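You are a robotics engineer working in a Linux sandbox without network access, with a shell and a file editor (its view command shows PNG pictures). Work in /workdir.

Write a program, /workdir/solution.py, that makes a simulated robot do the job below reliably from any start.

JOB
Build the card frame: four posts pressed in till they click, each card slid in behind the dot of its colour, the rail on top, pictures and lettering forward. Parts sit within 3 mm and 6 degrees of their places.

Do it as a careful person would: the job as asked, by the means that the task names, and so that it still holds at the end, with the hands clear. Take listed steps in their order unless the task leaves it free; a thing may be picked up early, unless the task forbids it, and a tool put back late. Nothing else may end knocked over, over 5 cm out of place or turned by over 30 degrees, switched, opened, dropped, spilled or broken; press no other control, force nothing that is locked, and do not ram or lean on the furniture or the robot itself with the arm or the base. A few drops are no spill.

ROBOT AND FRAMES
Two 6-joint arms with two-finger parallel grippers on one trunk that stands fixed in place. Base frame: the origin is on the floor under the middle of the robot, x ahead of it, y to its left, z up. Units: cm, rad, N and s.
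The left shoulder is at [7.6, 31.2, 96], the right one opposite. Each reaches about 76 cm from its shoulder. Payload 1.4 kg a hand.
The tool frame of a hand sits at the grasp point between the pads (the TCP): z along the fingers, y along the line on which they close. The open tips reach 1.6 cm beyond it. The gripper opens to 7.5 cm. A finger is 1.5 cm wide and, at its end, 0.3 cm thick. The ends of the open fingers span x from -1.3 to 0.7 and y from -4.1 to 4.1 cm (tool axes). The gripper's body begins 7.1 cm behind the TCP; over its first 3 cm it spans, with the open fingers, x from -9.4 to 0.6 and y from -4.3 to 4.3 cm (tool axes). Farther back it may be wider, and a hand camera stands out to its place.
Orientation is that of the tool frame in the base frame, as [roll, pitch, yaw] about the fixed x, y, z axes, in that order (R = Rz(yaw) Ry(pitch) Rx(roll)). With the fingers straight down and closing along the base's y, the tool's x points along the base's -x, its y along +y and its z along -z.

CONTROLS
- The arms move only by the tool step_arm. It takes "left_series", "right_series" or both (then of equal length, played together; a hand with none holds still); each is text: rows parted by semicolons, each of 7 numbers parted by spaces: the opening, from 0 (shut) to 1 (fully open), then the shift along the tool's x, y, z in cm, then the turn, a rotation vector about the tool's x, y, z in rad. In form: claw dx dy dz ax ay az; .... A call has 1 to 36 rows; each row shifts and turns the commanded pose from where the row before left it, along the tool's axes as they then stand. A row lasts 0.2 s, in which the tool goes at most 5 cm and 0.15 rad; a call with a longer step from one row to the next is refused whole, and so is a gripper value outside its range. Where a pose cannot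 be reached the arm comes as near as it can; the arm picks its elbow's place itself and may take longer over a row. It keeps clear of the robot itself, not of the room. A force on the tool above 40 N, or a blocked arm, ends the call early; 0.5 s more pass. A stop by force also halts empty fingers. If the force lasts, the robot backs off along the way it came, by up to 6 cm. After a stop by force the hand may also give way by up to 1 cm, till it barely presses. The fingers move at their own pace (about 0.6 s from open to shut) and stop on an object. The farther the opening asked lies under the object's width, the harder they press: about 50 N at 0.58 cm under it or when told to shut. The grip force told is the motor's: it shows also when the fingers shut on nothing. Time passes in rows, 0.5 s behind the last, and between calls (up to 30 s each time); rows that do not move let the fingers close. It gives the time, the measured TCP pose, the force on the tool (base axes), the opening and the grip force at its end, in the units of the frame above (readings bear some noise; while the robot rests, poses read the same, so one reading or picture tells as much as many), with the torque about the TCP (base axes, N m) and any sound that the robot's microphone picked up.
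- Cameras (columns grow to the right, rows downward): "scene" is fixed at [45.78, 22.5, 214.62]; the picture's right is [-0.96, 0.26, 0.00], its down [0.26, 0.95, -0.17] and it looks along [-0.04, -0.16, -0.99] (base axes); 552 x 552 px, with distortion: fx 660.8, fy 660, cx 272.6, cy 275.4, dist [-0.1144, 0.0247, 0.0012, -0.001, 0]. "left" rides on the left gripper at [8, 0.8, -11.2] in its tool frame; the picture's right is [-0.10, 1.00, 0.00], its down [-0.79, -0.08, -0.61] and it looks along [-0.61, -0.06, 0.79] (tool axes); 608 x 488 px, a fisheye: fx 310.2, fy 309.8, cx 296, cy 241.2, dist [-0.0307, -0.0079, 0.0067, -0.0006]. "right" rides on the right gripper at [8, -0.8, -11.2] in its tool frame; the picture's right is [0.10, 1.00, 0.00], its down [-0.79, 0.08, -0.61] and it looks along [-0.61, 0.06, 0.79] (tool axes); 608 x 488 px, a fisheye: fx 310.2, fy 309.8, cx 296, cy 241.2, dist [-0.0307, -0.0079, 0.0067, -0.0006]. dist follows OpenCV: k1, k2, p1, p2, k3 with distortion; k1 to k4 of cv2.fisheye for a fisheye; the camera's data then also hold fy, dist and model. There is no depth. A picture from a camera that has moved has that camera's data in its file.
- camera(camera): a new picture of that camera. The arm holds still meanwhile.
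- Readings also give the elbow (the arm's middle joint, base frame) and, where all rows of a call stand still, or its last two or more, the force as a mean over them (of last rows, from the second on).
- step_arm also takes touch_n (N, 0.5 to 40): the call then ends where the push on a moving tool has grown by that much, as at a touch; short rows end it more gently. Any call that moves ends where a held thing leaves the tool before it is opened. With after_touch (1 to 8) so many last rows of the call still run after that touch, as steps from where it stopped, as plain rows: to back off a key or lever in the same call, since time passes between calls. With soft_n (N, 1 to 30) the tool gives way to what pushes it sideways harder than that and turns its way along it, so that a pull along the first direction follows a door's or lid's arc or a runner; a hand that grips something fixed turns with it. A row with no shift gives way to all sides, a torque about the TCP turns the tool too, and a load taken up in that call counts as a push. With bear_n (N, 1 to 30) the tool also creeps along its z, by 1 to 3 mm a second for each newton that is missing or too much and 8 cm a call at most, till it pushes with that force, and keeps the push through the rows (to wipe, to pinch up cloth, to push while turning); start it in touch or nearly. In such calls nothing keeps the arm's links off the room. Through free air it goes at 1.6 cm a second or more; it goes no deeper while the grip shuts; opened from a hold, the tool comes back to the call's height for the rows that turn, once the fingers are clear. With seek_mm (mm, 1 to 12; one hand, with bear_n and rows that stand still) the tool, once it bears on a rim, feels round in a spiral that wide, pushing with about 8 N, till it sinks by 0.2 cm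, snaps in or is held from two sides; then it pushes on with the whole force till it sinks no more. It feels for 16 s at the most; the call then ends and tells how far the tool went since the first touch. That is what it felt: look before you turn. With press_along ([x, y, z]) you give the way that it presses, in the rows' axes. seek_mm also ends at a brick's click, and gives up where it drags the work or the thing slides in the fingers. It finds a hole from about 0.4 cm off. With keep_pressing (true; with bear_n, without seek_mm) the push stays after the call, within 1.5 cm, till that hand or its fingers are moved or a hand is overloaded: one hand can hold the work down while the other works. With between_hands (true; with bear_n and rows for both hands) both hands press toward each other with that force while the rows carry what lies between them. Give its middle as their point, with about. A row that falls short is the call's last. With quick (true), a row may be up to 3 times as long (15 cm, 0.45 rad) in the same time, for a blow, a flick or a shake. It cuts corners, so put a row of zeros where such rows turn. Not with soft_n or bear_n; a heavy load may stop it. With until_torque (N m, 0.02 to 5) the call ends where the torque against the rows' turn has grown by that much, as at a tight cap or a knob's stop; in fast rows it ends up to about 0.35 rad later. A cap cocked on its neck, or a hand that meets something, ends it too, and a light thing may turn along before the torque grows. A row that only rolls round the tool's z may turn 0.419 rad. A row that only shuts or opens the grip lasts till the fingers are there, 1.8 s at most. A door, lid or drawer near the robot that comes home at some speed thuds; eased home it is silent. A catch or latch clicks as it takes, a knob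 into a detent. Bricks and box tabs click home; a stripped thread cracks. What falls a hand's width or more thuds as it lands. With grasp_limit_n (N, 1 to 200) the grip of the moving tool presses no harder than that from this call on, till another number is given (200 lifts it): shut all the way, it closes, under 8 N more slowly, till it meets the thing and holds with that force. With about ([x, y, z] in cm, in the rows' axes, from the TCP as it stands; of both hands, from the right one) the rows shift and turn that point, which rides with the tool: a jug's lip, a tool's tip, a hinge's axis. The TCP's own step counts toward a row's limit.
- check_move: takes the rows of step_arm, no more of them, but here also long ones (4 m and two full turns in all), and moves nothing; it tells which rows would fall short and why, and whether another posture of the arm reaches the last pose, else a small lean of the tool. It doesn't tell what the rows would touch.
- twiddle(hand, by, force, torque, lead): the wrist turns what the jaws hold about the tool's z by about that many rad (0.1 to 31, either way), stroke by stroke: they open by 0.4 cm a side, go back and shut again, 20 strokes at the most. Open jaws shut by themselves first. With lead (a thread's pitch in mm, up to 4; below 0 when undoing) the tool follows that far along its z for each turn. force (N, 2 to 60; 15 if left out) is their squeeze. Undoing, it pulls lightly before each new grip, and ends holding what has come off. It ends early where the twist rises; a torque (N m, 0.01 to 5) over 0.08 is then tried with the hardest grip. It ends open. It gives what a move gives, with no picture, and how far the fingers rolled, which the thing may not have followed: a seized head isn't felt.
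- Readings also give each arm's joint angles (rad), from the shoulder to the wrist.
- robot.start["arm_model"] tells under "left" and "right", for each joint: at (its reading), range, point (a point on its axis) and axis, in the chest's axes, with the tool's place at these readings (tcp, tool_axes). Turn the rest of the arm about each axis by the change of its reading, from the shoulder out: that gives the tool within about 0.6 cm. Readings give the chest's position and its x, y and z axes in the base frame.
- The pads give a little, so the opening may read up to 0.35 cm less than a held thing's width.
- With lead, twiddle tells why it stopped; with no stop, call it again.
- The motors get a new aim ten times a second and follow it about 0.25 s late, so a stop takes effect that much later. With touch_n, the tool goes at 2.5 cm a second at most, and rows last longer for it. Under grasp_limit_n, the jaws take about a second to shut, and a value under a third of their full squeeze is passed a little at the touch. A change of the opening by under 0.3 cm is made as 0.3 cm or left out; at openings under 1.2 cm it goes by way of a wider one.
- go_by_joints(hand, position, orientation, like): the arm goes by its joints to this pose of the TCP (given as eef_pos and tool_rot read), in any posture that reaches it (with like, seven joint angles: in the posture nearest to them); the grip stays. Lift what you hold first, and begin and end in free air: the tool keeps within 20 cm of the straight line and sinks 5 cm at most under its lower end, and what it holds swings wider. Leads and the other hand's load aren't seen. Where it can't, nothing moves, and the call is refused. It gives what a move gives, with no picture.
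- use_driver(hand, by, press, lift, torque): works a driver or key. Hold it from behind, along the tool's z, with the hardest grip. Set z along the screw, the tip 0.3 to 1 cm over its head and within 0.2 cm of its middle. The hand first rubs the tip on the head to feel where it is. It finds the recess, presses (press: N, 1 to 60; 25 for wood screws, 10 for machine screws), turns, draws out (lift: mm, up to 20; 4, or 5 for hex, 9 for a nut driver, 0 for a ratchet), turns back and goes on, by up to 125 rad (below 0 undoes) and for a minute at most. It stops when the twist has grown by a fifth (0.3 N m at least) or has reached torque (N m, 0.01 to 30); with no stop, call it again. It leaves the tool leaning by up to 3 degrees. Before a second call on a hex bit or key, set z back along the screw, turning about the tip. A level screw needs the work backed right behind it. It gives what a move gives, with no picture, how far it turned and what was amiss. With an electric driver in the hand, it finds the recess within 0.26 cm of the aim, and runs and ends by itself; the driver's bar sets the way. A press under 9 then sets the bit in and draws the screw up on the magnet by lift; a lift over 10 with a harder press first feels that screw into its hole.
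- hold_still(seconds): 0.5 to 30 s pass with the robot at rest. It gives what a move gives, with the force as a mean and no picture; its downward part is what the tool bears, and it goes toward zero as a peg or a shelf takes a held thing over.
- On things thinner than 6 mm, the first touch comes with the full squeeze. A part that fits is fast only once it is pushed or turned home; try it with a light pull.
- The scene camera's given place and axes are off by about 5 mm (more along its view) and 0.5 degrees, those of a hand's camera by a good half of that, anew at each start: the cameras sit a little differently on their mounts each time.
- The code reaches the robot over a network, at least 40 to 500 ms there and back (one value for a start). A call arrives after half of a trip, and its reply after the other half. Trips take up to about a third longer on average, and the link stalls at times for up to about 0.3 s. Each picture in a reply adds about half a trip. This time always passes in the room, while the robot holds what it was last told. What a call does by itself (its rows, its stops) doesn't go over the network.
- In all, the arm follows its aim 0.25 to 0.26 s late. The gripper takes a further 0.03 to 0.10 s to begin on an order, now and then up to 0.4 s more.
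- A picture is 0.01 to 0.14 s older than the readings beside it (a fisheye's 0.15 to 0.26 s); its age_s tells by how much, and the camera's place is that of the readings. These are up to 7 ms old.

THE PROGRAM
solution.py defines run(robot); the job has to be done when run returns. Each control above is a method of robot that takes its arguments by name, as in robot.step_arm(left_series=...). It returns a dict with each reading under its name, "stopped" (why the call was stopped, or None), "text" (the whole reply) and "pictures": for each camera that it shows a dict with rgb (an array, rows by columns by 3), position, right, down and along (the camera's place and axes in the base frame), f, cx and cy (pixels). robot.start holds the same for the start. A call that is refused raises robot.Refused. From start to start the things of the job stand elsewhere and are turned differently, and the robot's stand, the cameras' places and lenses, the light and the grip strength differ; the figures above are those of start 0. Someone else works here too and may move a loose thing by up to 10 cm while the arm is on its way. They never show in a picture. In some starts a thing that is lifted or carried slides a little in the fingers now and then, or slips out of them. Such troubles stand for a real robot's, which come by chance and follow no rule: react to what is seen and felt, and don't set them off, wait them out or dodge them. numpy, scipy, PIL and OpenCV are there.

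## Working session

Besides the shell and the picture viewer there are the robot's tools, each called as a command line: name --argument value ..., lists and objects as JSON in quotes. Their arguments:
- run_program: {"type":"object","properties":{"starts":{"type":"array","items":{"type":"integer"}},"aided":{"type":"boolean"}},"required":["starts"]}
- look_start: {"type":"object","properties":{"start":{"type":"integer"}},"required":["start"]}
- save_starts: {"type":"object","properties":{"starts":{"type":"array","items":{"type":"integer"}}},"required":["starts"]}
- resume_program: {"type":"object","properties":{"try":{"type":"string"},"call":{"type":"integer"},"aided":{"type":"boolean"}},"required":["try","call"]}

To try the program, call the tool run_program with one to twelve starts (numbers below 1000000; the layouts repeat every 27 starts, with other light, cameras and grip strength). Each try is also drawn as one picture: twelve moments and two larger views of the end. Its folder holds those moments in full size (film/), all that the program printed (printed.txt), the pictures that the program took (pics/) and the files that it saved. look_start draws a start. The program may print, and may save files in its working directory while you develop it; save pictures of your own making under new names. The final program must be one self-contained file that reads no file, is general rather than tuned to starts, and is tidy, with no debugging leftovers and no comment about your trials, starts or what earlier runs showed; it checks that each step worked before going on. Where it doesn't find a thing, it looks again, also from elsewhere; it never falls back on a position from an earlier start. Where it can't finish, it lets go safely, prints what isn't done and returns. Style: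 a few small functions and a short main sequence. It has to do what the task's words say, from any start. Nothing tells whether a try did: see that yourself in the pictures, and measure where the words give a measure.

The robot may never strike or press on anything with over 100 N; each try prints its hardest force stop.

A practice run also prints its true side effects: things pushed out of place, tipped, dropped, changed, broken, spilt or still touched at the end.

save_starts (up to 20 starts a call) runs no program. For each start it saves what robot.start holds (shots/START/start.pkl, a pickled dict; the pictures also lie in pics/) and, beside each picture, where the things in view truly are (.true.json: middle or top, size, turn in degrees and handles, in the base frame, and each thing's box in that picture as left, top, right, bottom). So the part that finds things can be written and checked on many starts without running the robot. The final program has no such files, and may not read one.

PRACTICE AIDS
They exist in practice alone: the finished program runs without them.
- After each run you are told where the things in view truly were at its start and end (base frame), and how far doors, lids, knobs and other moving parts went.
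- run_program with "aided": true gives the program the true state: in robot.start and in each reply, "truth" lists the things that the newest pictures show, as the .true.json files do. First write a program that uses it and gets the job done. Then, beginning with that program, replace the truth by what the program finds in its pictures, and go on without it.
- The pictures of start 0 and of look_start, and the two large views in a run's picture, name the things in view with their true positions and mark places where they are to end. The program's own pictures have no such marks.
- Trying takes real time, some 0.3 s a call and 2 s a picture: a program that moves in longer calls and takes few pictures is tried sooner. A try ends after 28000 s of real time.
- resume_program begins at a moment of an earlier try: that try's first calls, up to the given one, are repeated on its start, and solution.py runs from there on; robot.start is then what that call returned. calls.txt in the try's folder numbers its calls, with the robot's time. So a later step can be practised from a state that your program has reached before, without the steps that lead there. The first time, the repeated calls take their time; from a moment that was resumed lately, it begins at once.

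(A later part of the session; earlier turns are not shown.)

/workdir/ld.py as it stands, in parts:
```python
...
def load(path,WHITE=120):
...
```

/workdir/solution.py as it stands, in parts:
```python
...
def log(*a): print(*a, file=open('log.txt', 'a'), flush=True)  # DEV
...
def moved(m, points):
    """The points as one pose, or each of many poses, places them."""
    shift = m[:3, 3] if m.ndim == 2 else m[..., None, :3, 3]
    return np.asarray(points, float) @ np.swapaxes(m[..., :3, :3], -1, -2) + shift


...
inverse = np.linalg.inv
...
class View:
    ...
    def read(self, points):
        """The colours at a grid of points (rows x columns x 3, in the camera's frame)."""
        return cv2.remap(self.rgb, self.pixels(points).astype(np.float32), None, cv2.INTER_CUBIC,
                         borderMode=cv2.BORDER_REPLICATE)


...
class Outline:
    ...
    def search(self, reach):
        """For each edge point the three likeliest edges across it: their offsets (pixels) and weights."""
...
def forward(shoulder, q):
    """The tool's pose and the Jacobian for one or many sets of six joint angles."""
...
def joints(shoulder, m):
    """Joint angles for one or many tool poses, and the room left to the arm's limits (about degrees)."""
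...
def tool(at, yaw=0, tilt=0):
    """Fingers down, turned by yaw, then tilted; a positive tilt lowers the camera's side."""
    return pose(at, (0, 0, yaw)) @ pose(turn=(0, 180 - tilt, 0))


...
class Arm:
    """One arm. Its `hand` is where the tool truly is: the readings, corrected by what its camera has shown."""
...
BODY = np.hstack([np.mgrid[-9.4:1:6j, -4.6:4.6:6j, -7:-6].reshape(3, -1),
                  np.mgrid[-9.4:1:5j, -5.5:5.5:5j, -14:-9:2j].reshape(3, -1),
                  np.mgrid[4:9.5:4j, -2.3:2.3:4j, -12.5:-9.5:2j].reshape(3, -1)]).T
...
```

View /workdir/runs/019_start5/film.png

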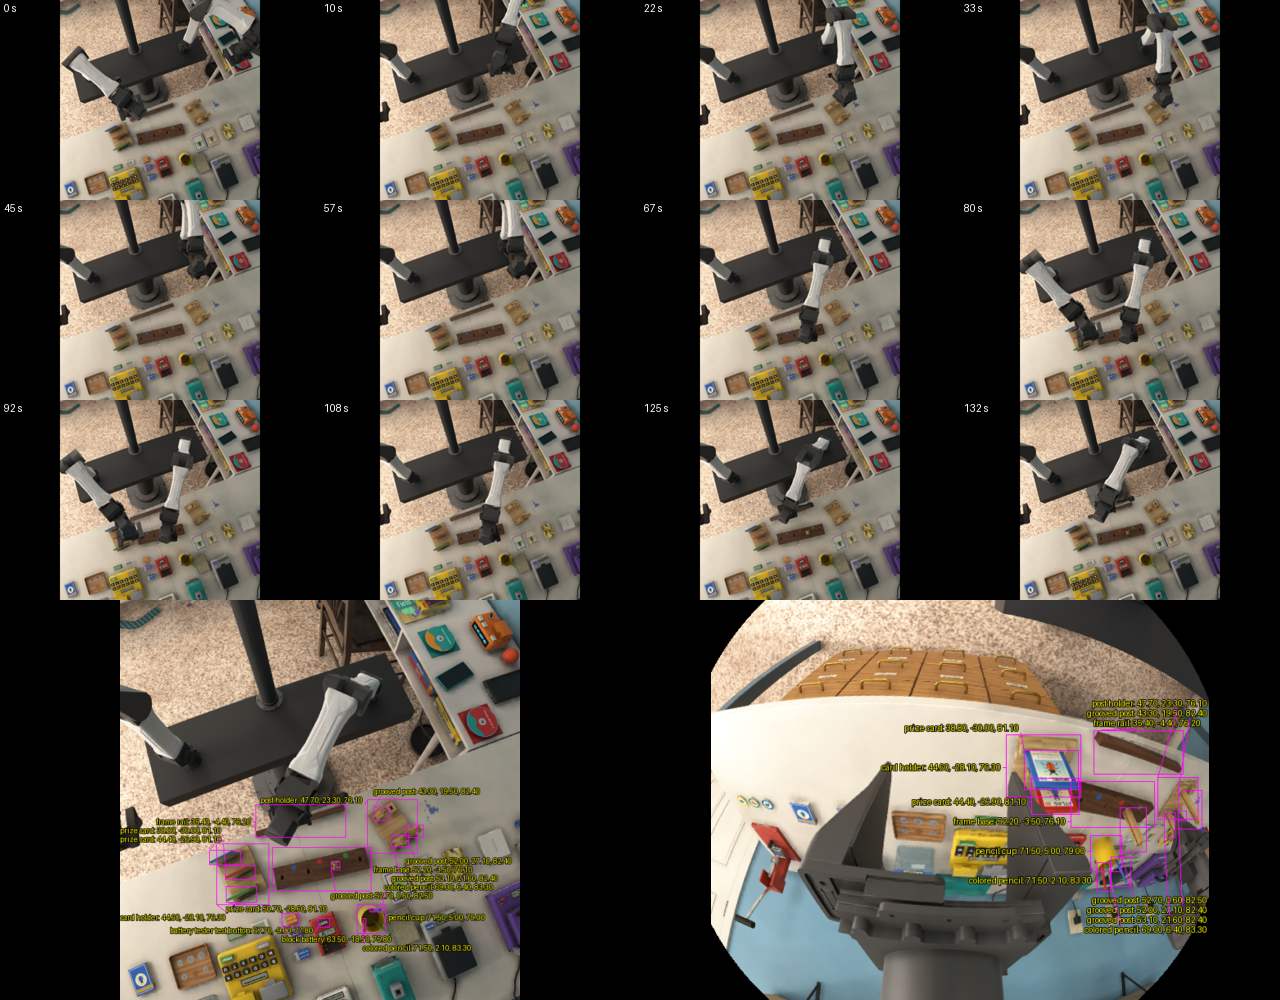

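```bash
cd /workdir && cp solution.py sol_019.py && python3 - <<'E'
src=open('sol_019.py').read()
src+='''

def run(robot):
    arm = Arm(robot, "left")
    start = forward(arm.shoulder, arm.q)[0]
    def rows(poses):
        poses = np.array([start] + poses)
        return ";".join(" ".join(f"{v:.5f}" for v in (0.3, *s[:3], *np.radians(s[3:]))) for s in map(vector, inverse(poses[:-1]) @ poses[1:]))
    import re
    for y, z, yaw, tilt in itertools.product((5, 24, 45), (80, 86, 92, 98, 104), (0, 90), (0, 30, 55)):
        xs = np.arange(40, 10, -1.0)
        ps = [tool((x, y, z), -yaw, tilt) for x in xs]
        r = robot.check_move(left_series=rows([tool((40, y, 100), -yaw, tilt)] + ps))
        room = joints(arm.shoulder, np.array(ps))[1]
        m = re.search(r"row (\\d+): the arm would meet the robot's body", r["text"])
        t = re.findall(r"row (\\d+): ([^;]*);", r["text"])
        x = xs[int(m.group(1)) - 2] if m else None
        pts = moved(tool((x or 0, y, z), -yaw, tilt), BODY)
        log(y, z, yaw, tilt, "x", x, "limit", xs[room < 0][:1], "cam", moved(tool((x or 0, y, z), -yaw, tilt), (8, 0, -11.2)), t[:2])
        if y == 5 and z == 80 and yaw == 0 and tilt == 0: log(r["text"])
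'''
open('solution.py','w').write(src)
E
```

```text
(no output)
```

run_program --starts '[5]' --aided true

```text
start 5: the program ran to its end; ended at 24 s after 90 calls; force stops 0; side effects: none; picture: runs/020_start5/film.png
truly, at the start (base frame, cm): frame base middle [52.2, -3.5, 76.1], turned -98.0 degrees; prize card middle [50.7, -28.6, 81.1], turned -83.0 degrees; prize card middle [44.4, -26.9, 81.1], turned -83.0 degrees; prize card middle [38.8, -30.0, 81.1], turned -83.0 degrees; frame rail middle [36.8, -3.8, 75.8], turned -92.0 degrees; grooved post middle [42.2, 25.0, 82.4], turned -78.0 degrees; grooved post middle [52.0, 27.1, 82.4], turned -78.0 degrees; grooved post middle [43.3, 19.5, 82.4], turned -78.0 degrees; grooved post middle [53.1, 21.6, 82.4], turned -78.0 degrees; card holder middle [44.6, -28.1, 76.3], turned -83.0 degrees; block battery middle [63.5, -18.5, 75.8], turned -90.0 degrees; plastic drawer tag middle [62.0, -28.0, 75.3], turned -90.0 degrees; battery tester test button middle [67.7, -9.0, 77.8], slid to -0.0 (shut 0.0, open 0.3); post holder middle [47.7, 23.3, 76.1], turned -78.0 degrees; block battery middle [68.5, -18.5, 75.8], turned -90.0 degrees; tag printer clear button middle [67.4, -28.2, 78.8], slid to -0.0 (shut 0.0, open 0.3)
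truly, at the end (base frame, cm): frame base middle [52.2, -3.5, 76.1], turned -98.0 degrees; prize card middle [50.7, -28.6, 81.1], turned -83.0 degrees; prize card middle [44.4, -26.9, 81.1], turned -83.0 degrees; prize card middle [38.8, -30.0, 81.1], turned -83.0 degrees; frame rail middle [36.8, -3.8, 75.8], turned -92.0 degrees; grooved post middle [42.2, 25.0, 82.4], turned -78.0 degrees; grooved post middle [52.0, 27.1, 82.4], turned -78.0 degrees; grooved post middle [43.3, 19.5, 82.4], turned -78.0 degrees; grooved post middle [53.1, 21.6, 82.4], turned -78.0 degrees; card holder middle [44.6, -28.1, 76.3], turned -83.0 degrees; block battery middle [63.5, -18.5, 75.8], turned -90.0 degrees; plastic drawer tag middle [62.0, -28.0, 75.3], turned -90.0 degrees; battery tester test button middle [67.7, -9.0, 77.8], slid to -0.0 (shut 0.0, open 0.3); post holder middle [47.7, 23.3, 76.1], turned -78.0 degrees; block battery middle [68.5, -18.5, 75.8], turned -90.0 degrees; tag printer clear button middle [67.4, -28.2, 78.8], slid to -0.0 (shut 0.0, open 0.3)
truly, parts that move: battery tester test button slides from 0 (shut) to 3 (open) mm: -0 at the start, -0 to -0 on the way, -0 at the end; tag printer clear button slides from 0 (shut) to 3 (open) mm: -0 at the start, -0 to -0 on the way, -0 at the end
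```

```bash
cd /workdir && sed "s/the arm would meet the robot's body/BODY/g" runs/020_start5/log.txt | cut -c1-150
```

```text
5 80 0 0 x None limit [] cam [-8.   5.  91.2] [('1', 'joint 4 at its end (1 is at the shoulder)')]
left hand would fall short: row 1, 26, 27, 28, 29, 30, 31 (row 1: joint 4 at its end (1 is at the shoulder); short by 8.6 cm and 0.0 rad; no clear pos
5 80 0 30 x 31.0 limit [] cam [18.47  5.   85.7 ] [('11', "BODY")]
5 80 0 55 x 32.0 limit [12.] cam [18.24  5.   79.87] [('10', "BODY")]
5 80 90 0 x None limit [] cam [-0.  13.  91.2] [('1', 'joint 4 at its end (1 is at the shoulder)')]
5 80 90 30 x 22.0 limit [] cam [22.   17.53 85.7 ] [('20', "BODY")]
5 80 90 55 x 22.0 limit [14.] cam [22.   18.76 79.87] [('20', "BODY")]
5 86 0 0 x None limit [] cam [-8.   5.  97.2] [('1', 'joint 4 at its end (1 is at the shoulder)')]
5 86 0 30 x 16.0 limit [] cam [ 3.47  5.   91.7 ] [('26', "BODY")]
5 86 0 55 x 32.0 limit [12.] cam [18.24  5.   85.87] [('10', "BODY")]
5 86 90 0 x None limit [] cam [-0.  13.  97.2] [('1', 'joint 4 at its end (1 is at the shoulder)')]
5 86 90 30 x 20.0 limit [] cam [20.   17.53 91.7 ] [('22', "BODY")]
5 86 90 55 x 20.0 limit [] cam [20.   18.76 85.87] [('22', "BODY")]
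5 92 0 0 x None limit [] cam [ -8.    5.  103.2] [('1', 'joint 4 at its end (1 is at the shoulder)')]
5 92 0 30 x None limit [] cam [-12.53   5.    97.7 ] []
5 92 0 55 x 13.0 limit [12.] cam [-0.76  5.   91.87] [('29', "BODY")]
5 92 90 0 x None limit [] cam [ -0.   13.  103.2] [('1', 'joint 4 at its end (1 is at the shoulder)')]
5 92 90 30 x None limit [] cam [-0.   17.53 97.7 ] []
5 92 90 55 x None limit [] cam [-0.   18.76 91.87] []
5 98 0 0 x None limit [40.] cam [ -8.    5.  109.2] [('1', 'joint 4 at its end (1 is at the shoulder)')]
5 98 0 30 x None limit [] cam [-12.53   5.   103.7 ] []
5 98 0 55 x 13.0 limit [12.] cam [-0.76  5.   97.87] [('29', "BODY")]
5 98 90 0 x None limit [40.] cam [ -0.   13.  109.2] [('1', 'joint 4 at its end (1 is at the shoulder)')]
5 98 90 30 x None limit [] cam [ -0.    17.53 103.7 ] []
5 98 90 55 x None limit [] cam [-0.   18.76 97.87] []
5 104 0 0 x None limit [40.] cam [ -8.    5.  115.2] [('1', 'joint 4 at its end (1 is at the shoulder)')]
5 104 0 30 x None limit [11.] cam [-12.53   5.   109.7 ] []
5 104 0 55 x None limit [14.] cam [-13.76   5.   103.87] [('28', 'joint 4 at its end (1 is at the shoulder)')]
5 104 90 0 x None limit [40.] cam [ -0.   13.  115.2] [('1', 'joint 4 at its end (1 is at the shoulder)')]
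5 104 90 30 x None limit [] cam [ -0.    17.53 109.7 ] []
5 104 90 55 x None limit [] cam [ -0.    18.76 103.87] []
24 80 0 0 x 19.0 limit [] cam [11.  24.  91.2] [('23', "BODY")]
24 80 0 30 x 31.0 limit [17.] cam [18.47 24.   85.7 ] [('11', "BODY")]
24 80 0 55 x 32.0 limit [32.] cam [18.24 24.   79.87] [('10', "BODY")]
24 80 90 0 x 22.0 limit [] cam [22.  32.  91.2] [('20', "BODY")]
24 80 90 30 x 22.0 limit [11.] cam [22.   36.53 85.7 ] [('20', "BODY")]
24 80 90 55 x 22.0 limit [22.] cam [22.   37.76 79.87] [('20', "BODY")]
24 86 0 0 x 20.0 limit [] cam [12.  24.  97.2] [('22', "BODY")]
24 86 0 30 x 24.0 limit [] cam [11.47 24.   91.7 ] [('18', "BODY")]
24 86 0 55 x 32.0 limit [25.] cam [18.24 24.   85.87] [('10', "BODY")]
24 86 90 0 x 20.0 limit [] cam [20.  32.  97.2] [('22', "BODY")]
24 86 90 30 x 20.0 limit [] cam [20.   36.53 91.7 ] [('22', "BODY")]
24 86 90 55 x None limit [22.] cam [-0.   37.76 85.87] [('21', 'joint 6 at its end (1 is at the shoulder)')]
24 92 0 0 x 13.0 limit [] cam [  5.   24.  103.2] [('29', "BODY")]
24 92 0 30 x 25.0 limit [] cam [12.47 24.   97.7 ] [('17', "BODY")]
24 92 0 55 x 26.0 limit [16.] cam [12.24 24.   91.87] [('16', "BODY")]
24 92 90 0 x 15.0 limit [] cam [ 15.   32.  103.2] [('27', "BODY")]
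24 92 90 30 x 18.0 limit [] cam [18.   36.53 97.7 ] [('24', "BODY")]
24 92 90 55 x None limit [22.] cam [-0.   37.76 91.87] [('21', 'joint 6 at its end (1 is at the shoulder)')]
24 98 0 0 x 12.0 limit [] cam [  4.   24.  109.2] [('30', "BODY")]
24 98 0 30 x None limit [12.] cam [-12.53  24.   103.7 ] [('30', 'joint 4 at its end (1 is at the shoulder)')]
24 98 0 55 x 27.0 limit [17.] cam [13.24 24.   97.87] [('15', "BODY")]
24 98 90 0 x 14.0 limit [] cam [ 14.   32.  109.2] [('28', "BODY")]
24 98 90 30 x None limit [13.] cam [ -0.    36.53 103.7 ] [('30', 'joint 4 at its end (1 is at the shoulder)')]
24 98 90 55 x None limit [24.] cam [-0.   37.76 97.87] [('18', 'joint 4 at its end (1 is at the shoulder)')]
24 104 0 0 x None limit [40.] cam [ -8.   24.  115.2] [('2', 'joint 4 at its end (1 is at the shoulder)')]
24 104 0 30 x None limit [14.] cam [-12.53  24.   109.7 ] [('28', 'joint 4 at its end (1 is at the shoulder)')]
24 104 0 55 x None limit [18.] cam [-13.76  24.   103.87] [('25', 'joint 4 at its end (1 is at the shoulder)')]
24 104 90 0 x None limit [40.] cam [ -0.   32.  115.2] [('2', 'joint 4 at its end (1 is at the shoulder)')]
24 104 90 30 x None limit [40.] cam [ -0.    36.53 109.7 ] [('2', 'joint 4 at its end (1 is at the shoulder)')]
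24 104 90 55 x None limit [40.] cam [ -0.    37.76 103.87] [('2', 'joint 4 at its end (1 is at the shoulder)')]
45 80 0 0 x None limit [] cam [-8.  45.  91.2] [('1', 'joint 4 at its end (1 is at the shoulder)')]
45 80 0 30 x 19.0 limit [] cam [ 6.47 45.   85.7 ] [('23', "BODY")]
45 80 0 55 x 23.0 limit [14.] cam [ 9.24 45.   79.87] [('19', "BODY")]
45 80 90 0 x None limit [25.] cam [-0.  53.  91.2] [('17', 'joint 6 at its end (1 is at the shoulder)')]
45 80 90 30 x None limit [40.] cam [-0.   57.53 85.7 ] [('1', 'joint 4 at its end (1 is at the shoulder)')]
45 80 90 55 x None limit [40.] cam [-0.   58.76 79.87] [('1', 'joint 4 at its end (1 is at the shoulder)')]
45 86 0 0 x None limit [] cam [-8.  45.  97.2] [('1', 'joint 4 at its end (1 is at the shoulder)')]
45 86 0 30 x 16.0 limit [] cam [ 3.47 45.   91.7 ] [('26', "BODY")]
45 86 0 55 x 16.0 limit [14.] cam [ 2.24 45.   85.87] [('26', "BODY")]
45 86 90 0 x None limit [25.] cam [-0.  53.  97.2] [('17', 'joint 6 at its end (1 is at the shoulder)')]
45 86 90 30 x None limit [40.] cam [-0.   57.53 91.7 ] [('1', 'joint 4 at its end (1 is at the shoulder)')]
45 86 90 55 x None limit [40.] cam [-0.   58.76 85.87] [('1', 'joint 4 at its end (1 is at the shoulder)')]
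45 92 0 0 x None limit [] cam [ -8.   45.  103.2] [('1', 'joint 4 at its end (1 is at the shoulder)')]
45 92 0 30 x None limit [] cam [-12.53  45.    97.7 ] []
45 92 0 55 x None limit [14.] cam [-13.76  45.    91.87] [('30', 'joint 6 at its end (1 is at the shoulder)')]
45 92 90 0 x None limit [25.] cam [ -0.   53.  103.2] [('17', 'joint 6 at its end (1 is at the shoulder)')]
45 92 90 30 x None limit [40.] cam [-0.   57.53 97.7 ] [('1', 'joint 4 at its end (1 is at the shoulder)')]
45 92 90 55 x None limit [40.] cam [-0.   58.76 91.87] [('1', 'joint 4 at its end (1 is at the shoulder)')]
45 98 0 0 x None limit [] cam [ -8.   45.  109.2] [('1', 'joint 4 at its end (1 is at the shoulder)')]
45 98 0 30 x None limit [] cam [-12.53  45.   103.7 ] []
45 98 0 55 x None limit [14.] cam [-13.76  45.    97.87] [('29', 'joint 4 at its end (1 is at the shoulder)')]
45 98 90 0 x None limit [25.] cam [ -0.   53.  109.2] [('17', 'joint 6 at its end (1 is at the shoulder)')]
45 98 90 30 x None limit [40.] cam [ -0.    57.53 103.7 ] [('1', 'joint 4 at its end (1 is at the shoulder)')]
45 98 90 55 x None limit [40.] cam [-0.   58.76 97.87] [('1', 'joint 4 at its end (1 is at the shoulder)')]
45 104 0 0 x None limit [40.] cam [ -8.   45.  115.2] [('1', 'joint 4 at its end (1 is at the shoulder)')]
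45 104 0 30 x None limit [13.] cam [-12.53  45.   109.7 ] [('29', 'joint 4 at its end (1 is at the shoulder)')]
45 104 0 55 x None limit [16.] cam [-13.76  45.   103.87] [('26', 'joint 4 at its end (1 is at the shoulder)')]
45 104 90 0 x None limit [40.] cam [ -0.   53.  115.2] [('2', 'joint 4 at its end (1 is at the shoulder)')]
45 104 90 30 x None limit [40.] cam [ -0.    57.53 109.7 ] [('1', 'joint 4 at its end (1 is at the shoulder)')]
45 104 90 55 x None limit [40.] cam [ -0.    58.76 103.87] [('1', 'joint 4 at its end (1 is at the shoulder)')]
```

```bash
cd /workdir && ls runs | tr '\n' ' '; echo; for r in 012 013 014 015 016 017 018; do python3 sm.py $r x 2>/dev/null| cut -c1-700; done
```

```text
002_start1 004_start1 005_start1 006_start1 007_start1 007_start3 008_start2 009_start2 010_start2 011_start2 011_start5 012_start2 013_start5 014_start2 014_start5 015_start2 015_start5 016_start2 016_start5 017_start1 017_start2 017_start5 018_start1 018_start2 018_start5 019_start0 019_start10 019_start3 019_start4 019_start5 019_start6 019_start7 019_start8 020_start5 
runs/014_start2 | P-4.2 l p0: peck z-0.03 t60
runs/014_start5 | P-4.2 l p7: peck peck z-0.01 t63
runs/015_start2 | P-4.2 l p0: peck peck z-0.02 t73 | P-12.6 l p0: peck peck z0.06 t129 | P4.2 l p2: peck z-0.01 t172 | P12.6 l p13: peck z-0.01 t221 | ASIDE
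runs/015_start5 | P-4.2 l p7: peck z-0.02 t54 | ASIDE
runs/016_start2 | P-4.2 l p0:
runs/016_start5 | P-4.2 l p7: peck z-0.03 t59 | ASIDE
runs/017_start1 | P-4.2 l p0: peck z0.03 t48 | P-12.6 l p0: peck peck z-0.03 t90 | P4.2 l p1: peck peck z0.03 t130 | P12.6 l p5: peck z0.08 t166 | ASIDE | DRAG base | B8.4 r p1: peck peck z-0.08 t269 | R0.0 r p1: peck peck peck z-0.09 t312 | G-8.4 r p6: peck peck peck peck peck peck peck z-0.06 t376 | RAIL0.0 l p0: peck peck peck peck peck peck peck peck peck peck peck peck peck peck peck peck peck peck peck peck
runs/017_start2 | P-4.2 l p0: peck z0.01 t61 | P-12.6 l p0: peck peck peck peck peck z0.03 t128 | P4.2 l p2: peck z0.01 t169 | P12.6 l p13: peck z0.03 t210 | ASIDE | DRAG base | B8.4 r p1: peck peck peck peck peck peck peck peck peck peck peck peck peck peck peck peck peck peck peck peck
runs/017_start5 | P-4.2 l p7: peck z-0.03 t54 | ASIDE | DRAG base | P-12.6 l p0: peck z-0.09 t166 | P4.2 l p0: peck z-0.01 t206 | P12.6 l p6: peck peck z-0.07 t260 | DRAG base | R0.0 r p1: peck peck z-0.06 t332 | B8.4 r p1: peck peck peck peck peck peck peck peck peck peck peck
runs/018_start1 | P-4.2 l p0: h.73 h.65 peck z0.04 t60 | P-12.6 l p0: h.83 h.85 peck z-0.01 t106 | P4.2 l p1: h.86 h.88 peck z0.02 t145 | P12.6 l p5: h.86 h.88 peck z0.01 t188 | ASIDE h.90 | DRAG base | B8.4 r p1: h.82 h.79 peck h.82 peck h.50 peck h.59 peck z-0.08 t308 | R0.0 r p1: h.80 h.80 peck h.65 peck z-0.05 t352 | G-8.4 r p6: h.81 h.81 peck h.75 peck z-0.02 t400 | RAIL0.0 l p0: h.65 h.67 peck h.70 peck z0.01 t441
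runs/018_start2 | P-4.2 l p0: h.44 h.77 peck h.78 peck z0.03 t78 | P-12.6 l p0: h.84 h.85 peck h.86 peck press30 z-0.01 t148 | P4.2 l p2: h.90 h.92 peck z0.03 t203 | P12.6 l p13: h.73 h.66 peck z0.01 t259 | ASIDE h.85 | DRAG base | B8.4 r p1: h.77 h.80 peck h.50 peck z-0.11 t396 | R0.0 r p1: h.77 h.72 peck h.29 peck h.51 peck z-0.09 t454 | G-8.4 r p8: h.79 h.73 peck h.46 peck h.61 peck z-0.05 t512 | RAIL0.0 l p0: h.61 h.69 peck h.72 peck z0.03 t572
runs/018_start5 | P-4.2 l p7: h.84 h.86 peck h.88 peck z0.01 t68 | ASIDE
```

```bash
cd /workdir && sed -n '/^ASIDE/,$p' runs/019_start5/log.txt | cut -c1-250 | head -20;  sed -n '/^ASIDE/,$p' runs/019_start6/log.txt | cut -c1-250 | head -14; sed -n '/^ASIDE/,$p' runs/019_start8/log.txt | cut -c1-250 | head -24;  grep -B8 -A6 "SETBACK the post" runs/019_start8/log.txt | cut -c1-250; tail -3 runs/019_start5/calls.txt; cat runs/019_start5/printed.txt | tail
```

```text
ASIDE [37.03 45.   75.    0.    0.   88.7 ] 0.0 [  0.   0.   2.   0. 165.   0.]
look 17 l t117 0.70 395 rail 0.55 159 (card holder 0.49 67) jump [ 0.01  0.17 -0.13  0.36 -0.06  0.08]
look 18 l t120 0.68 329 rail 0.54 160 jump [ 0.02  0.11  0.03  0.07 -0.06 -0.06]
miss [ 0.12  0.35  0.05 -0.12 -0.77  0.17]
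miss [-0.07  0.14 -0.12  0.05 -0.23  0.13]
width 2.31
look 19 l t126 0.76 325 rail 0.64 141 jump [ 0.05 -0.04 -0.03  0.   -0.09 -0.21]
grasp off [ 0.2   0.01  0.1   0.29  0.05 -0.03]
TEXT ['stopped in row 5 (left hand): the held thing left the tool; the commanded pose is now the measured one']
SETBACK the left arm was stopped (stopped in row 5 (left hand): the held thing left the tool; the commanded pose is now the measured one)
ASIDE [ 50.85  42.5   75.     0.     0.   -79.13] 0.0 [  0.   0.   2.   0. 165.   0.]
look 14 l t72 0.86 398 rail 0.77 157 jump [-0.11  0.2  -0.06  0.4   0.22 -0.01]
look 15 l t74 0.78 381 rail 0.66 158 jump [ 0.02 -0.09 -0.11  0.05 -0.41  0.46]
miss [-0.01 -0.24  0.36 -0.19 -0.08  0.27]
miss [-0.02 -0.15 -0.17 -0.02  0.01 -0.15]
width 2.34
look 16 l t79 0.83 332 rail 0.73 114 jump [ 0.02 -0.02 -0.05  0.12  0.06 -0.37]
grasp off [-0.07  0.01  0.23  0.19  0.1   0.44]
TEXT ['stopped in row 1 (left hand): the held thing left the tool; the commanded pose is now the measured one']
SETBACK the left arm was stopped (stopped in row 1 (left hand): the held thing left the tool; the commanded pose is now the measured one)
DROP left [ 37.76  -7.43  79.89 119.13 119.72 -15.6 ] 82.8
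KEEP state_82.pkl
TRUTH [('frame base', [52.5, -2.4, 76.1], -93.0, 0), ('prize card', [53.8, -32.7, 81.1], -97.0, 0), ('prize card', [48.2, -29.6, 81.1], -97.0, 0), ('prize card', [41.9, -31.3, 81.1], -97.0, 0), ('frame rail', [37.4, -6.1, 75.8], -90.0, 0), ('grooved 
look 17 l t92 0.88 1248 jump [ 0.05 -0.03 -0.01 -0.21 -0.13 -0.05]
ASIDE [34.57 50.   75.    0.    0.   94.19] 0.0 [  0.   0.   2.   0. 165.   0.]
look 14 l t82 0.81 452 rail 0.59 157 jump [-0.08  0.06 -0.02  0.83 -0.47  0.43]
look 15 l t86 0.72 417 rail 0.45 159 (rail 0.45 159) jump [-0.08 -0.02  0.01  0.04  0.02 -0.15]
miss [ 0.17 -0.33  0.11 -0.14 -0.32 -0.13]
miss [ 0.01  0.16 -0.16  0.18  0.26  0.04]
width 2.32
look 16 l t92 0.71 420 rail 0.36 137 (rail 0.36 137) jump [ 0.02 -0.01  0.01  0.08  0.    0.01]
SETBACK the rail is not where it was
find rail [0.68 0.98 0.98 0.57 0.57 0.57 0.57 0.66 0.66]
look 17 None t0 0.89 1423
KEEP state_101.pkl
shift base 160.36309422439484 25.73282427180174 [ -7.5   0.  -16. ] 88.12583658308878 [-3.  0. -8.]
look 18 l t105 0.91 868 jump [ 0.02 -0.13  0.1   0.14 -0.   -0.25]
spots 458
ASIDE [ 46.57  50.    75.     0.     0.   113.88] 0.0 [   0.      0.      2.   -178.46    0.     23.49]
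look 19 l t111 0.82 424 rail 0.71 158 jump [-0.01  0.06 -0.2   0.26 -0.11 -0.26]
look 20 l t113 0.76 398 rail 0.60 160 jump [ 0.11  0.09  0.01 -0.15 -0.05  0.08]
miss [ 0.12  0.04  0.05 -0.34  0.12 -0.23]
miss [-0.06 -0.02  0.17  0.1  -0.22  0.1 ]
width 2.3
look 21 l t120 0.80 395 rail 0.66 137 jump [-0.02 -0.02  0.    0.03  0.03 -0.07]
grasp off [-0.   -0.01 -0.08 -0.06  0.28  0.04]
look 22 l t130 0.93 230 rail 0.94 137 jump [ 0.42 -0.15  0.17 -0.11  0.   -0.27]
down [ 46.64  50.1   75.03  -0.07  -0.36 113.78] [-1.8  0.   6.4]
KEEP state_218.pkl
TASK a post 4.2 left 0.0 [   0.2    -0.      8.   -178.46    0.     23.49] t 218.9
look 36 l t226 0.87 694 post 0.85 105 jump [ 0.08 -0.22  0.04 -0.17 -0.07 -0.31]
look 37 l t229 0.87 511 post 0.81 59 jump [ 0.03 -0.01  0.04  0.22  0.04  0.05]
miss [ 0.15 -0.07  0.07 -0.09  0.11  0.01]
miss [-0.07  0.05 -0.06 -0.1  -0.18  0.09]
width 1.91
look 38 l t236 0.80 457 post 0.40 37 jump [ 0.02 -0.04 -0.03 -0.09  0.11  0.05]
SETBACK the post is not where it was
look 39 None t0 0.87 1361
KEEP state_244.pkl
KEEP state_244.pkl
TASK a post 4.2 left 0.0 [   0.2    -0.      8.   -178.46    0.     23.49] t 244.6
look 40 l t249 0.87 661 post 0.84 76 jump [ 0.05 -0.02 -0.03  0.06  0.1  -0.01]
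look 41 l t252 0.86 490 post 0.84 59 jump [-0.01 -0.02  0.03  0.03  0.05  0.08]
79 126.4 s camera
80 128.9 s step_arm
81 131.8 s step_arm
Setback: the left arm was stopped (out of reach)
Setback: the left arm was stopped (out of reach)
Setback: the left arm was stopped (out of reach)
Setback: the left arm was stopped (out of reach)
Setback: the left arm was stopped (out of reach)
Setback: the left arm was stopped (out of reach)
Setback: the left arm was stopped (out of reach)
Setback: the left arm was stopped (stopped in row 5 (left hand): the held thing left the tool; the commanded pose is now the measured one)
Not done
```

```bash
cd /workdir && for r in 015_start5 016_start5 018_start5; do echo $r; sed -n '/^ASIDE/,$p' runs/$r/log.txt | cut -c1-200 | head -12; cat runs/$r/printed.txt | tail -2; done; grep -A8 "^TASK the green" runs/019_start3/log.txt | head -12 | cut -c1-200; python3 - <<'E'
import cv2,numpy as np,glob
a=cv2.imread('runs/019_start8/016.jpg'); 
f=sorted(glob.glob('runs/019_start3/*.jpg'))
import re
n=[l for l in open('runs/019_start3/log.txt')]
i=[k for k,l in enumerate(n) if 'card is not' in l][0]
b=cv2.imread('runs/019_start3/%03d.jpg'%int(n[i-1].split()[1]))
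cv2.imwrite('v/a.jpg',cv2.resize(np.hstack([a,b]),None,fx=.7,fy=.7,interpolation=cv2.INTER_AREA))
E
```

```text
015_start5
ASIDE [37.04 45.   75.    0.    0.   88.79] 0.0 [  0.   0.   2.   0. 165.   0.]
look 11 l t65 0.69 374 rail 0.49 157 jump [-0.01  0.1  -0.11  0.4  -0.31  0.34]
Not done: the rail is not where it was
016_start5
ASIDE [37.03 45.   75.    0.    0.   88.7 ] 0.0 [  0.   0.   2.   0. 165.   0.]
look 11 l t70 0.72 384 rail 0.57 158 jump [ 0.04  0.21 -0.04  0.41 -0.07  0.02]
look 12 l t72 0.67 316 rail 0.52 159 jump [ 0.05  0.12 -0.04  0.01 -0.17  0.14]
miss [ 0.21  0.09  0.28  0.04 -0.03  0.13]
miss [ 0.09  0.02 -0.1  -0.1  -0.15  0.28]
width 2.31
look 13 l t79 0.75 324 rail 0.63 139 jump [-0.05 -0.12 -0.02 -0.02 -0.07 -0.22]
grasp off [ 0.03  0.01  0.15  0.28  0.01 -0.04]
TEXT ['stopped in row 4 (left hand): the held thing left the tool; the commanded pose is now the measured one']
Not done: the left arm was stopped (stopped in row 4 (left hand): the held thing left the tool; the commanded pose is now the measured one)
018_start5
ASIDE [37.04 45.   75.    0.    0.   88.81] 0.0 [  0.   0.   2.   0. 165.   0.]
look 16 l t84 0.43 387 rail 0.03 158 (rail 0.03 158) jump [-0.08  0.12 -0.04  0.71  0.07  0.03]
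after left 4.7 [ 36.32  -3.69  80.04 120.56 118.54 -14.95] None
after right 7.5 [ 24.08 -46.93 102.05   0.02 169.67  -0.75] None
Not done: the rail is not where it was
TASK the green card -8.4 right 247.97646390647054 [   0.1    -0.      9.2  -173.87    0.     46.59] t 451.5
look 73 r t488 0.68 822 card 0.21 55 jump [ 0.16 -0.02 -0.08  0.1  -0.24  0.13]
SETBACK the card is not where it was
look 74 None t0 0.87 1653
KEEP state_496.pkl
shift base 184.20712007826506 184.20712007826506 [0. 0. 0.] 184.20712007826506 [0. 0. 0.]
shift card holder 184.20712007826506 184.20712007826506 [0. 0. 0.] 184.20712007826506 [0. 0. 0.]
KEEP state_496.pkl
TASK the green card -8.4 right 254.35551693642333 [   0.1    -0.      9.2  -173.87    0.     46.59] t 496.3
look 75 r t501 0.67 821 card 0.19 54 jump [ 0.21  0.03  0.01  0.05 -0.47  0.01]
SETBACK the card is not where it was
look 76 None t0 0.87 1657
```

View /workdir/v/a.jpg

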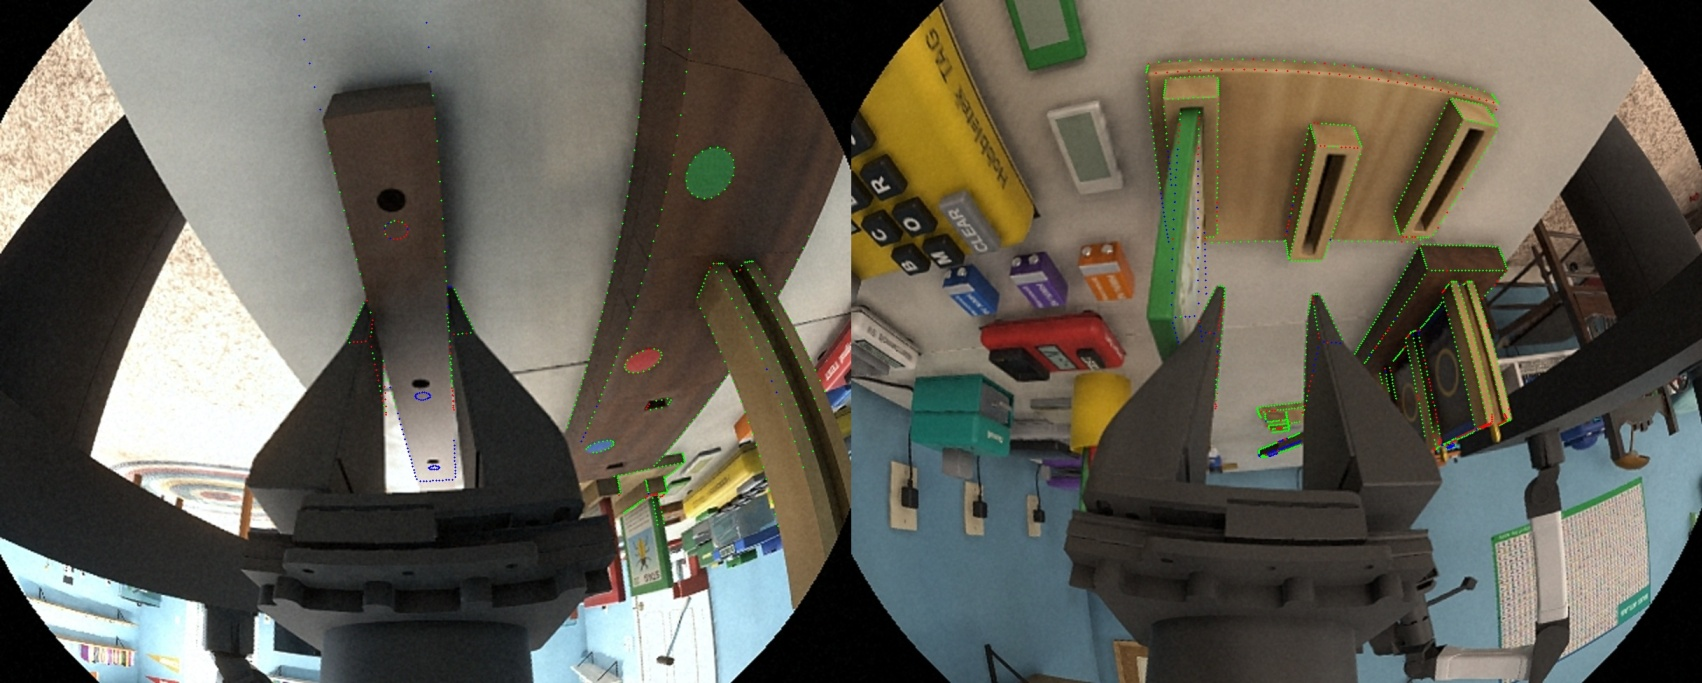

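```bash
cd /workdir && grep -E "^(shift|DRAG|TASK|stands|KEEP)" runs/019_start3/log.txt | cut -c1-200 | sed -n '10,40p'; cat t32.py; python3 - <<'E'
import json,glob
for s in range(27):
    t=json.load(open(glob.glob('shots/%d/pics/*scene*.true.json'%s)[0]))
    t=t if isinstance(t,list) else t.get('things',t)
    print(s,[(x['name'].split()[-1][0]+x['name'][0],x.get('centre',x.get('middle'))[:2],x.get('yaw')) for x in t if x['name'] in('frame base','frame rail','card holder','post holder')])
E
```

```text
KEEP state_135.pkl
KEEP state_135.pkl
TASK a post 4.2 left 2.5 [  -0.     -0.2     8.   -113.44  113.44   25.15] t 135.4
KEEP state_191.pkl
KEEP state_191.pkl
TASK a post 12.6 left 8.793057721413442 [  -0.     -0.2     8.   -110.4   110.4    29.58] t 191.8
KEEP state_247.pkl
shift base 626.493954401109 181.43620493929464 [-12.   0.   8.] 433.59440134737986 [-4.5  0.   8. ]
shift base 625.8894747139794 179.3218868759309 [-12.   0.   8.] 179.3218868759309 [-12.   0.   8.]
DRAG base [ 48.86   6.68  75.    -0.    -0.   -95.16] [ 36.86   6.68  75.     0.     0.   -87.16] 0.625 left [  -0.     -0.2     4.5  -116.4   116.4    20.53]
stands [ 37.43   7.12  75.     0.     0.   -84.7 ]
shift card holder 186.8496238115804 186.8496238115804 [0. 0. 0.] 186.8496238115804 [0. 0. 0.]
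KEEP state_333.pkl
TASK the blue card 8.4 right 2.201254166081126 [   0.3    -0.      8.2  -177.27    0.     31.26] t 252.6
KEEP state_387.pkl
shift base 184.89612076963505 184.89612076963505 [0. 0. 0.] 184.89612076963505 [0. 0. 0.]
shift card holder 184.89612076963505 184.89612076963505 [0. 0. 0.] 184.89612076963505 [0. 0. 0.]
KEEP state_387.pkl
TASK the red card 0.0 right 6.035857584127802 [   0.3    -0.      8.2  -175.73    0.     38.96] t 387.4
KEEP state_444.pkl
shift base 181.70833314312821 161.12887726926405 [ 0.  -1.5 -8. ] 161.12887726926405 [ 0.  -1.5 -8. ]
DRAG base [ 37.4    7.14  75.     0.     0.   -84.49] [ 37.4    5.64  75.    -0.    -0.   -92.49] 0.625 left [ -0.2   0.    4.5   0.  160.    0. ]
stands [ 38.22   6.34  75.    -0.    -0.   -90.5 ]
shift card holder 180.73495868810784 180.73495868810784 [0. 0. 0.] 180.73495868810784 [0. 0. 0.]
KEEP state_479.pkl
TASK the green card -8.4 right 247.97646390647054 [   0.1    -0.      9.2  -173.87    0.     46.59] t 451.5
KEEP state_496.pkl
shift base 184.20712007826506 184.20712007826506 [0. 0. 0.] 184.20712007826506 [0. 0. 0.]
shift card holder 184.20712007826506 184.20712007826506 [0. 0. 0.] 184.20712007826506 [0. 0. 0.]
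KEEP state_496.pkl
TASK the green card -8.4 right 254.35551693642333 [   0.1    -0.      9.2  -173.87    0.     46.59] t 496.3
from ld import *
import solution as S, time
class U(pickle.Unpickler):
    def persistent_load(self,k): return getattr(S,k)
b=U(open('runs/017_start1/state_380.pkl' if len(sys.argv)<2 else sys.argv[1],'rb')).load()
st=[s for s in b.stages if s][0]
w=S.best_way(b,st[0]); arm=w.arm; part=w.part
arm.load=part; part.parent=arm.hand; part.local=inverse(w.grasp)
arm.hand.world=b.base.world@pose((0,0,st[0].grips.rims[0]+2))@st[0].seats[w.goal]@w.grasp
t=time.time(); v=S.vantage(b.other(arm),arm,b.things); print(time.time()-t,arm.side,vector(part.world),v)
0 [('bf', [52.6, -1.5], 96.0), ('rf', [38.9, -1.0], -87.0), ('hc', [46.3, -26.4], -87.0), ('hp', [47.7, 22.4], -97.0)]
1 [('bf', [44.0, 6.1], -95.0), ('rf', [34.0, 3.2], -98.0), ('hc', [46.1, -20.7], -93.0), ('hp', [43.3, 33.6], -115.0)]
2 [('bf', [46.5, 6.4], -87.0), ('rf', [34.1, 6.9], -82.0), ('hc', [40.7, -19.4], -103.0), ('hp', [42.2, 31.8], -103.0)]
3 [('bf', [50.0, 7.1], -95.0), ('rf', [38.7, 8.4], -85.0), ('hp', [45.2, 34.7], -83.0), ('hc', [51.0, -16.0], -93.0)]
4 [('bf', [46.3, -3.1], -91.0), ('rf', [33.4, -2.2], -97.0), ('hp', [39.7, 22.5], -99.0), ('hc', [43.6, -30.7], -103.0)]
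5 [('bf', [52.2, -3.5], -98.0), ('rf', [36.8, -3.8], -92.0), ('hc', [44.6, -28.1], -83.0), ('hp', [47.7, 23.3], -78.0)]
6 [('bf', [52.5, -2.4], -93.0), ('rf', [37.7, -6.5], -89.0), ('hc', [48.0, -30.8], -97.0), ('hp', [46.4, 21.2], -100.0)]
7 [('bf', [41.9, -14.2], -81.0), ('rf', [30.3, -11.1], -97.0), ('hc', [36.8, -38.7], -80.0)]
8 [('bf', [45.5, 1.0], -92.0), ('rf', [34.4, 4.1], -96.0), ('hp', [42.5, 28.8], -69.0), ('hc', [44.7, -23.1], -101.0)]
9 [('bf', [56.4, -2.5], -85.0), ('rf', [45.7, -3.1], -102.0), ('hc', [54.0, -26.8], -85.0), ('hp', [48.6, 22.0], -95.0)]
10 [('bf', [47.6, 8.6], -92.0), ('rf', [39.5, 9.9], -94.0), ('hp', [42.0, 35.2], -77.0), ('hc', [40.7, -20.0], -82.0)]
11 [('bf', [49.0, -14.8], -93.0), ('rf', [41.0, -12.2], -93.0), ('hc', [42.1, -39.4], -96.0), ('hp', [43.8, 13.5], -64.0)]
12 [('bf', [50.8, 0.5], 96.0), ('rf', [39.1, -1.1], -82.0), ('hp', [44.9, 29.7], -101.0), ('hc', [47.4, -24.7], -86.0)]
13 [('bf', [47.6, -8.4], -91.0), ('rf', [33.2, -9.3], -96.0), ('hc', [43.8, -37.4], -97.0)]
14 [('bf', [52.5, 1.1], -103.0), ('rf', [40.9, -0.1], -87.0), ('hc', [47.3, -26.3], -87.0), ('hp', [47.5, 29.2], -109.0)]
15 [('bf', [52.7, -3.9], -80.0), ('rf', [39.8, -1.5], -82.0), ('hc', [47.0, -30.4], -65.0), ('hp', [45.6, 24.6], -112.0)]
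16 [('bf', [51.9, 2.5], 104.0), ('rf', [38.6, -0.7], -83.0), ('hc', [49.7, -25.6], -86.0), ('hp', [49.0, 28.9], -72.0)]
17 [('bf', [49.3, -9.8], -90.0), ('rf', [37.9, -3.3], -78.0), ('hp', [38.0, 19.5], -89.0), ('hc', [42.0, -33.5], -88.0)]
18 [('bf', [44.9, 0.8], -96.0), ('rf', [35.0, -0.5], -88.0), ('hc', [44.8, -25.9], -94.0), ('hp', [45.4, 27.5], -81.0)]
19 [('bf', [51.3, -4.3], -91.0), ('rf', [43.4, 0.5], -96.0), ('hc', [48.6, -30.3], -89.0), ('hp', [49.7, 25.3], -92.0)]
20 [('bf', [47.3, -8.9], 73.0), ('rf', [34.1, -7.3], -93.0), ('hc', [42.3, -33.8], -74.0)]
21 [('bf', [40.9, -13.8], -94.0), ('rf', [29.7, -12.8], -95.0), ('hp', [35.7, 14.3], -88.0), ('hc', [39.7, -38.5], -103.0)]
22 [('bf', [49.0, -2.7], -92.0), ('rf', [36.1, 0.0], -95.0), ('hp', [38.0, 23.3], -91.0), ('hc', [43.6, -31.7], -83.0)]
23 [('bf', [58.9, 1.7], -102.0), ('rf', [47.3, 4.9], -97.0), ('hc', [51.6, -24.7], -93.0), ('hp', [49.6, 27.2], -86.0)]
24 [('bf', [42.9, -13.5], -102.0), ('rf', [30.0, -9.4], -81.0), ('hc', [40.0, -39.1], -93.0)]
25 [('bf', [52.3, -1.4], 104.0), ('rf', [39.5, -1.8], -99.0), ('hc', [45.6, -31.5], -79.0), ('hp', [47.2, 22.1], -100.0)]
26 [('bf', [53.3, -9.5], -75.0), ('rf', [38.1, -10.6], -93.0), ('hc', [48.8, -36.3], -81.0), ('hp', [48.1, 19.4], -118.0)]
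```

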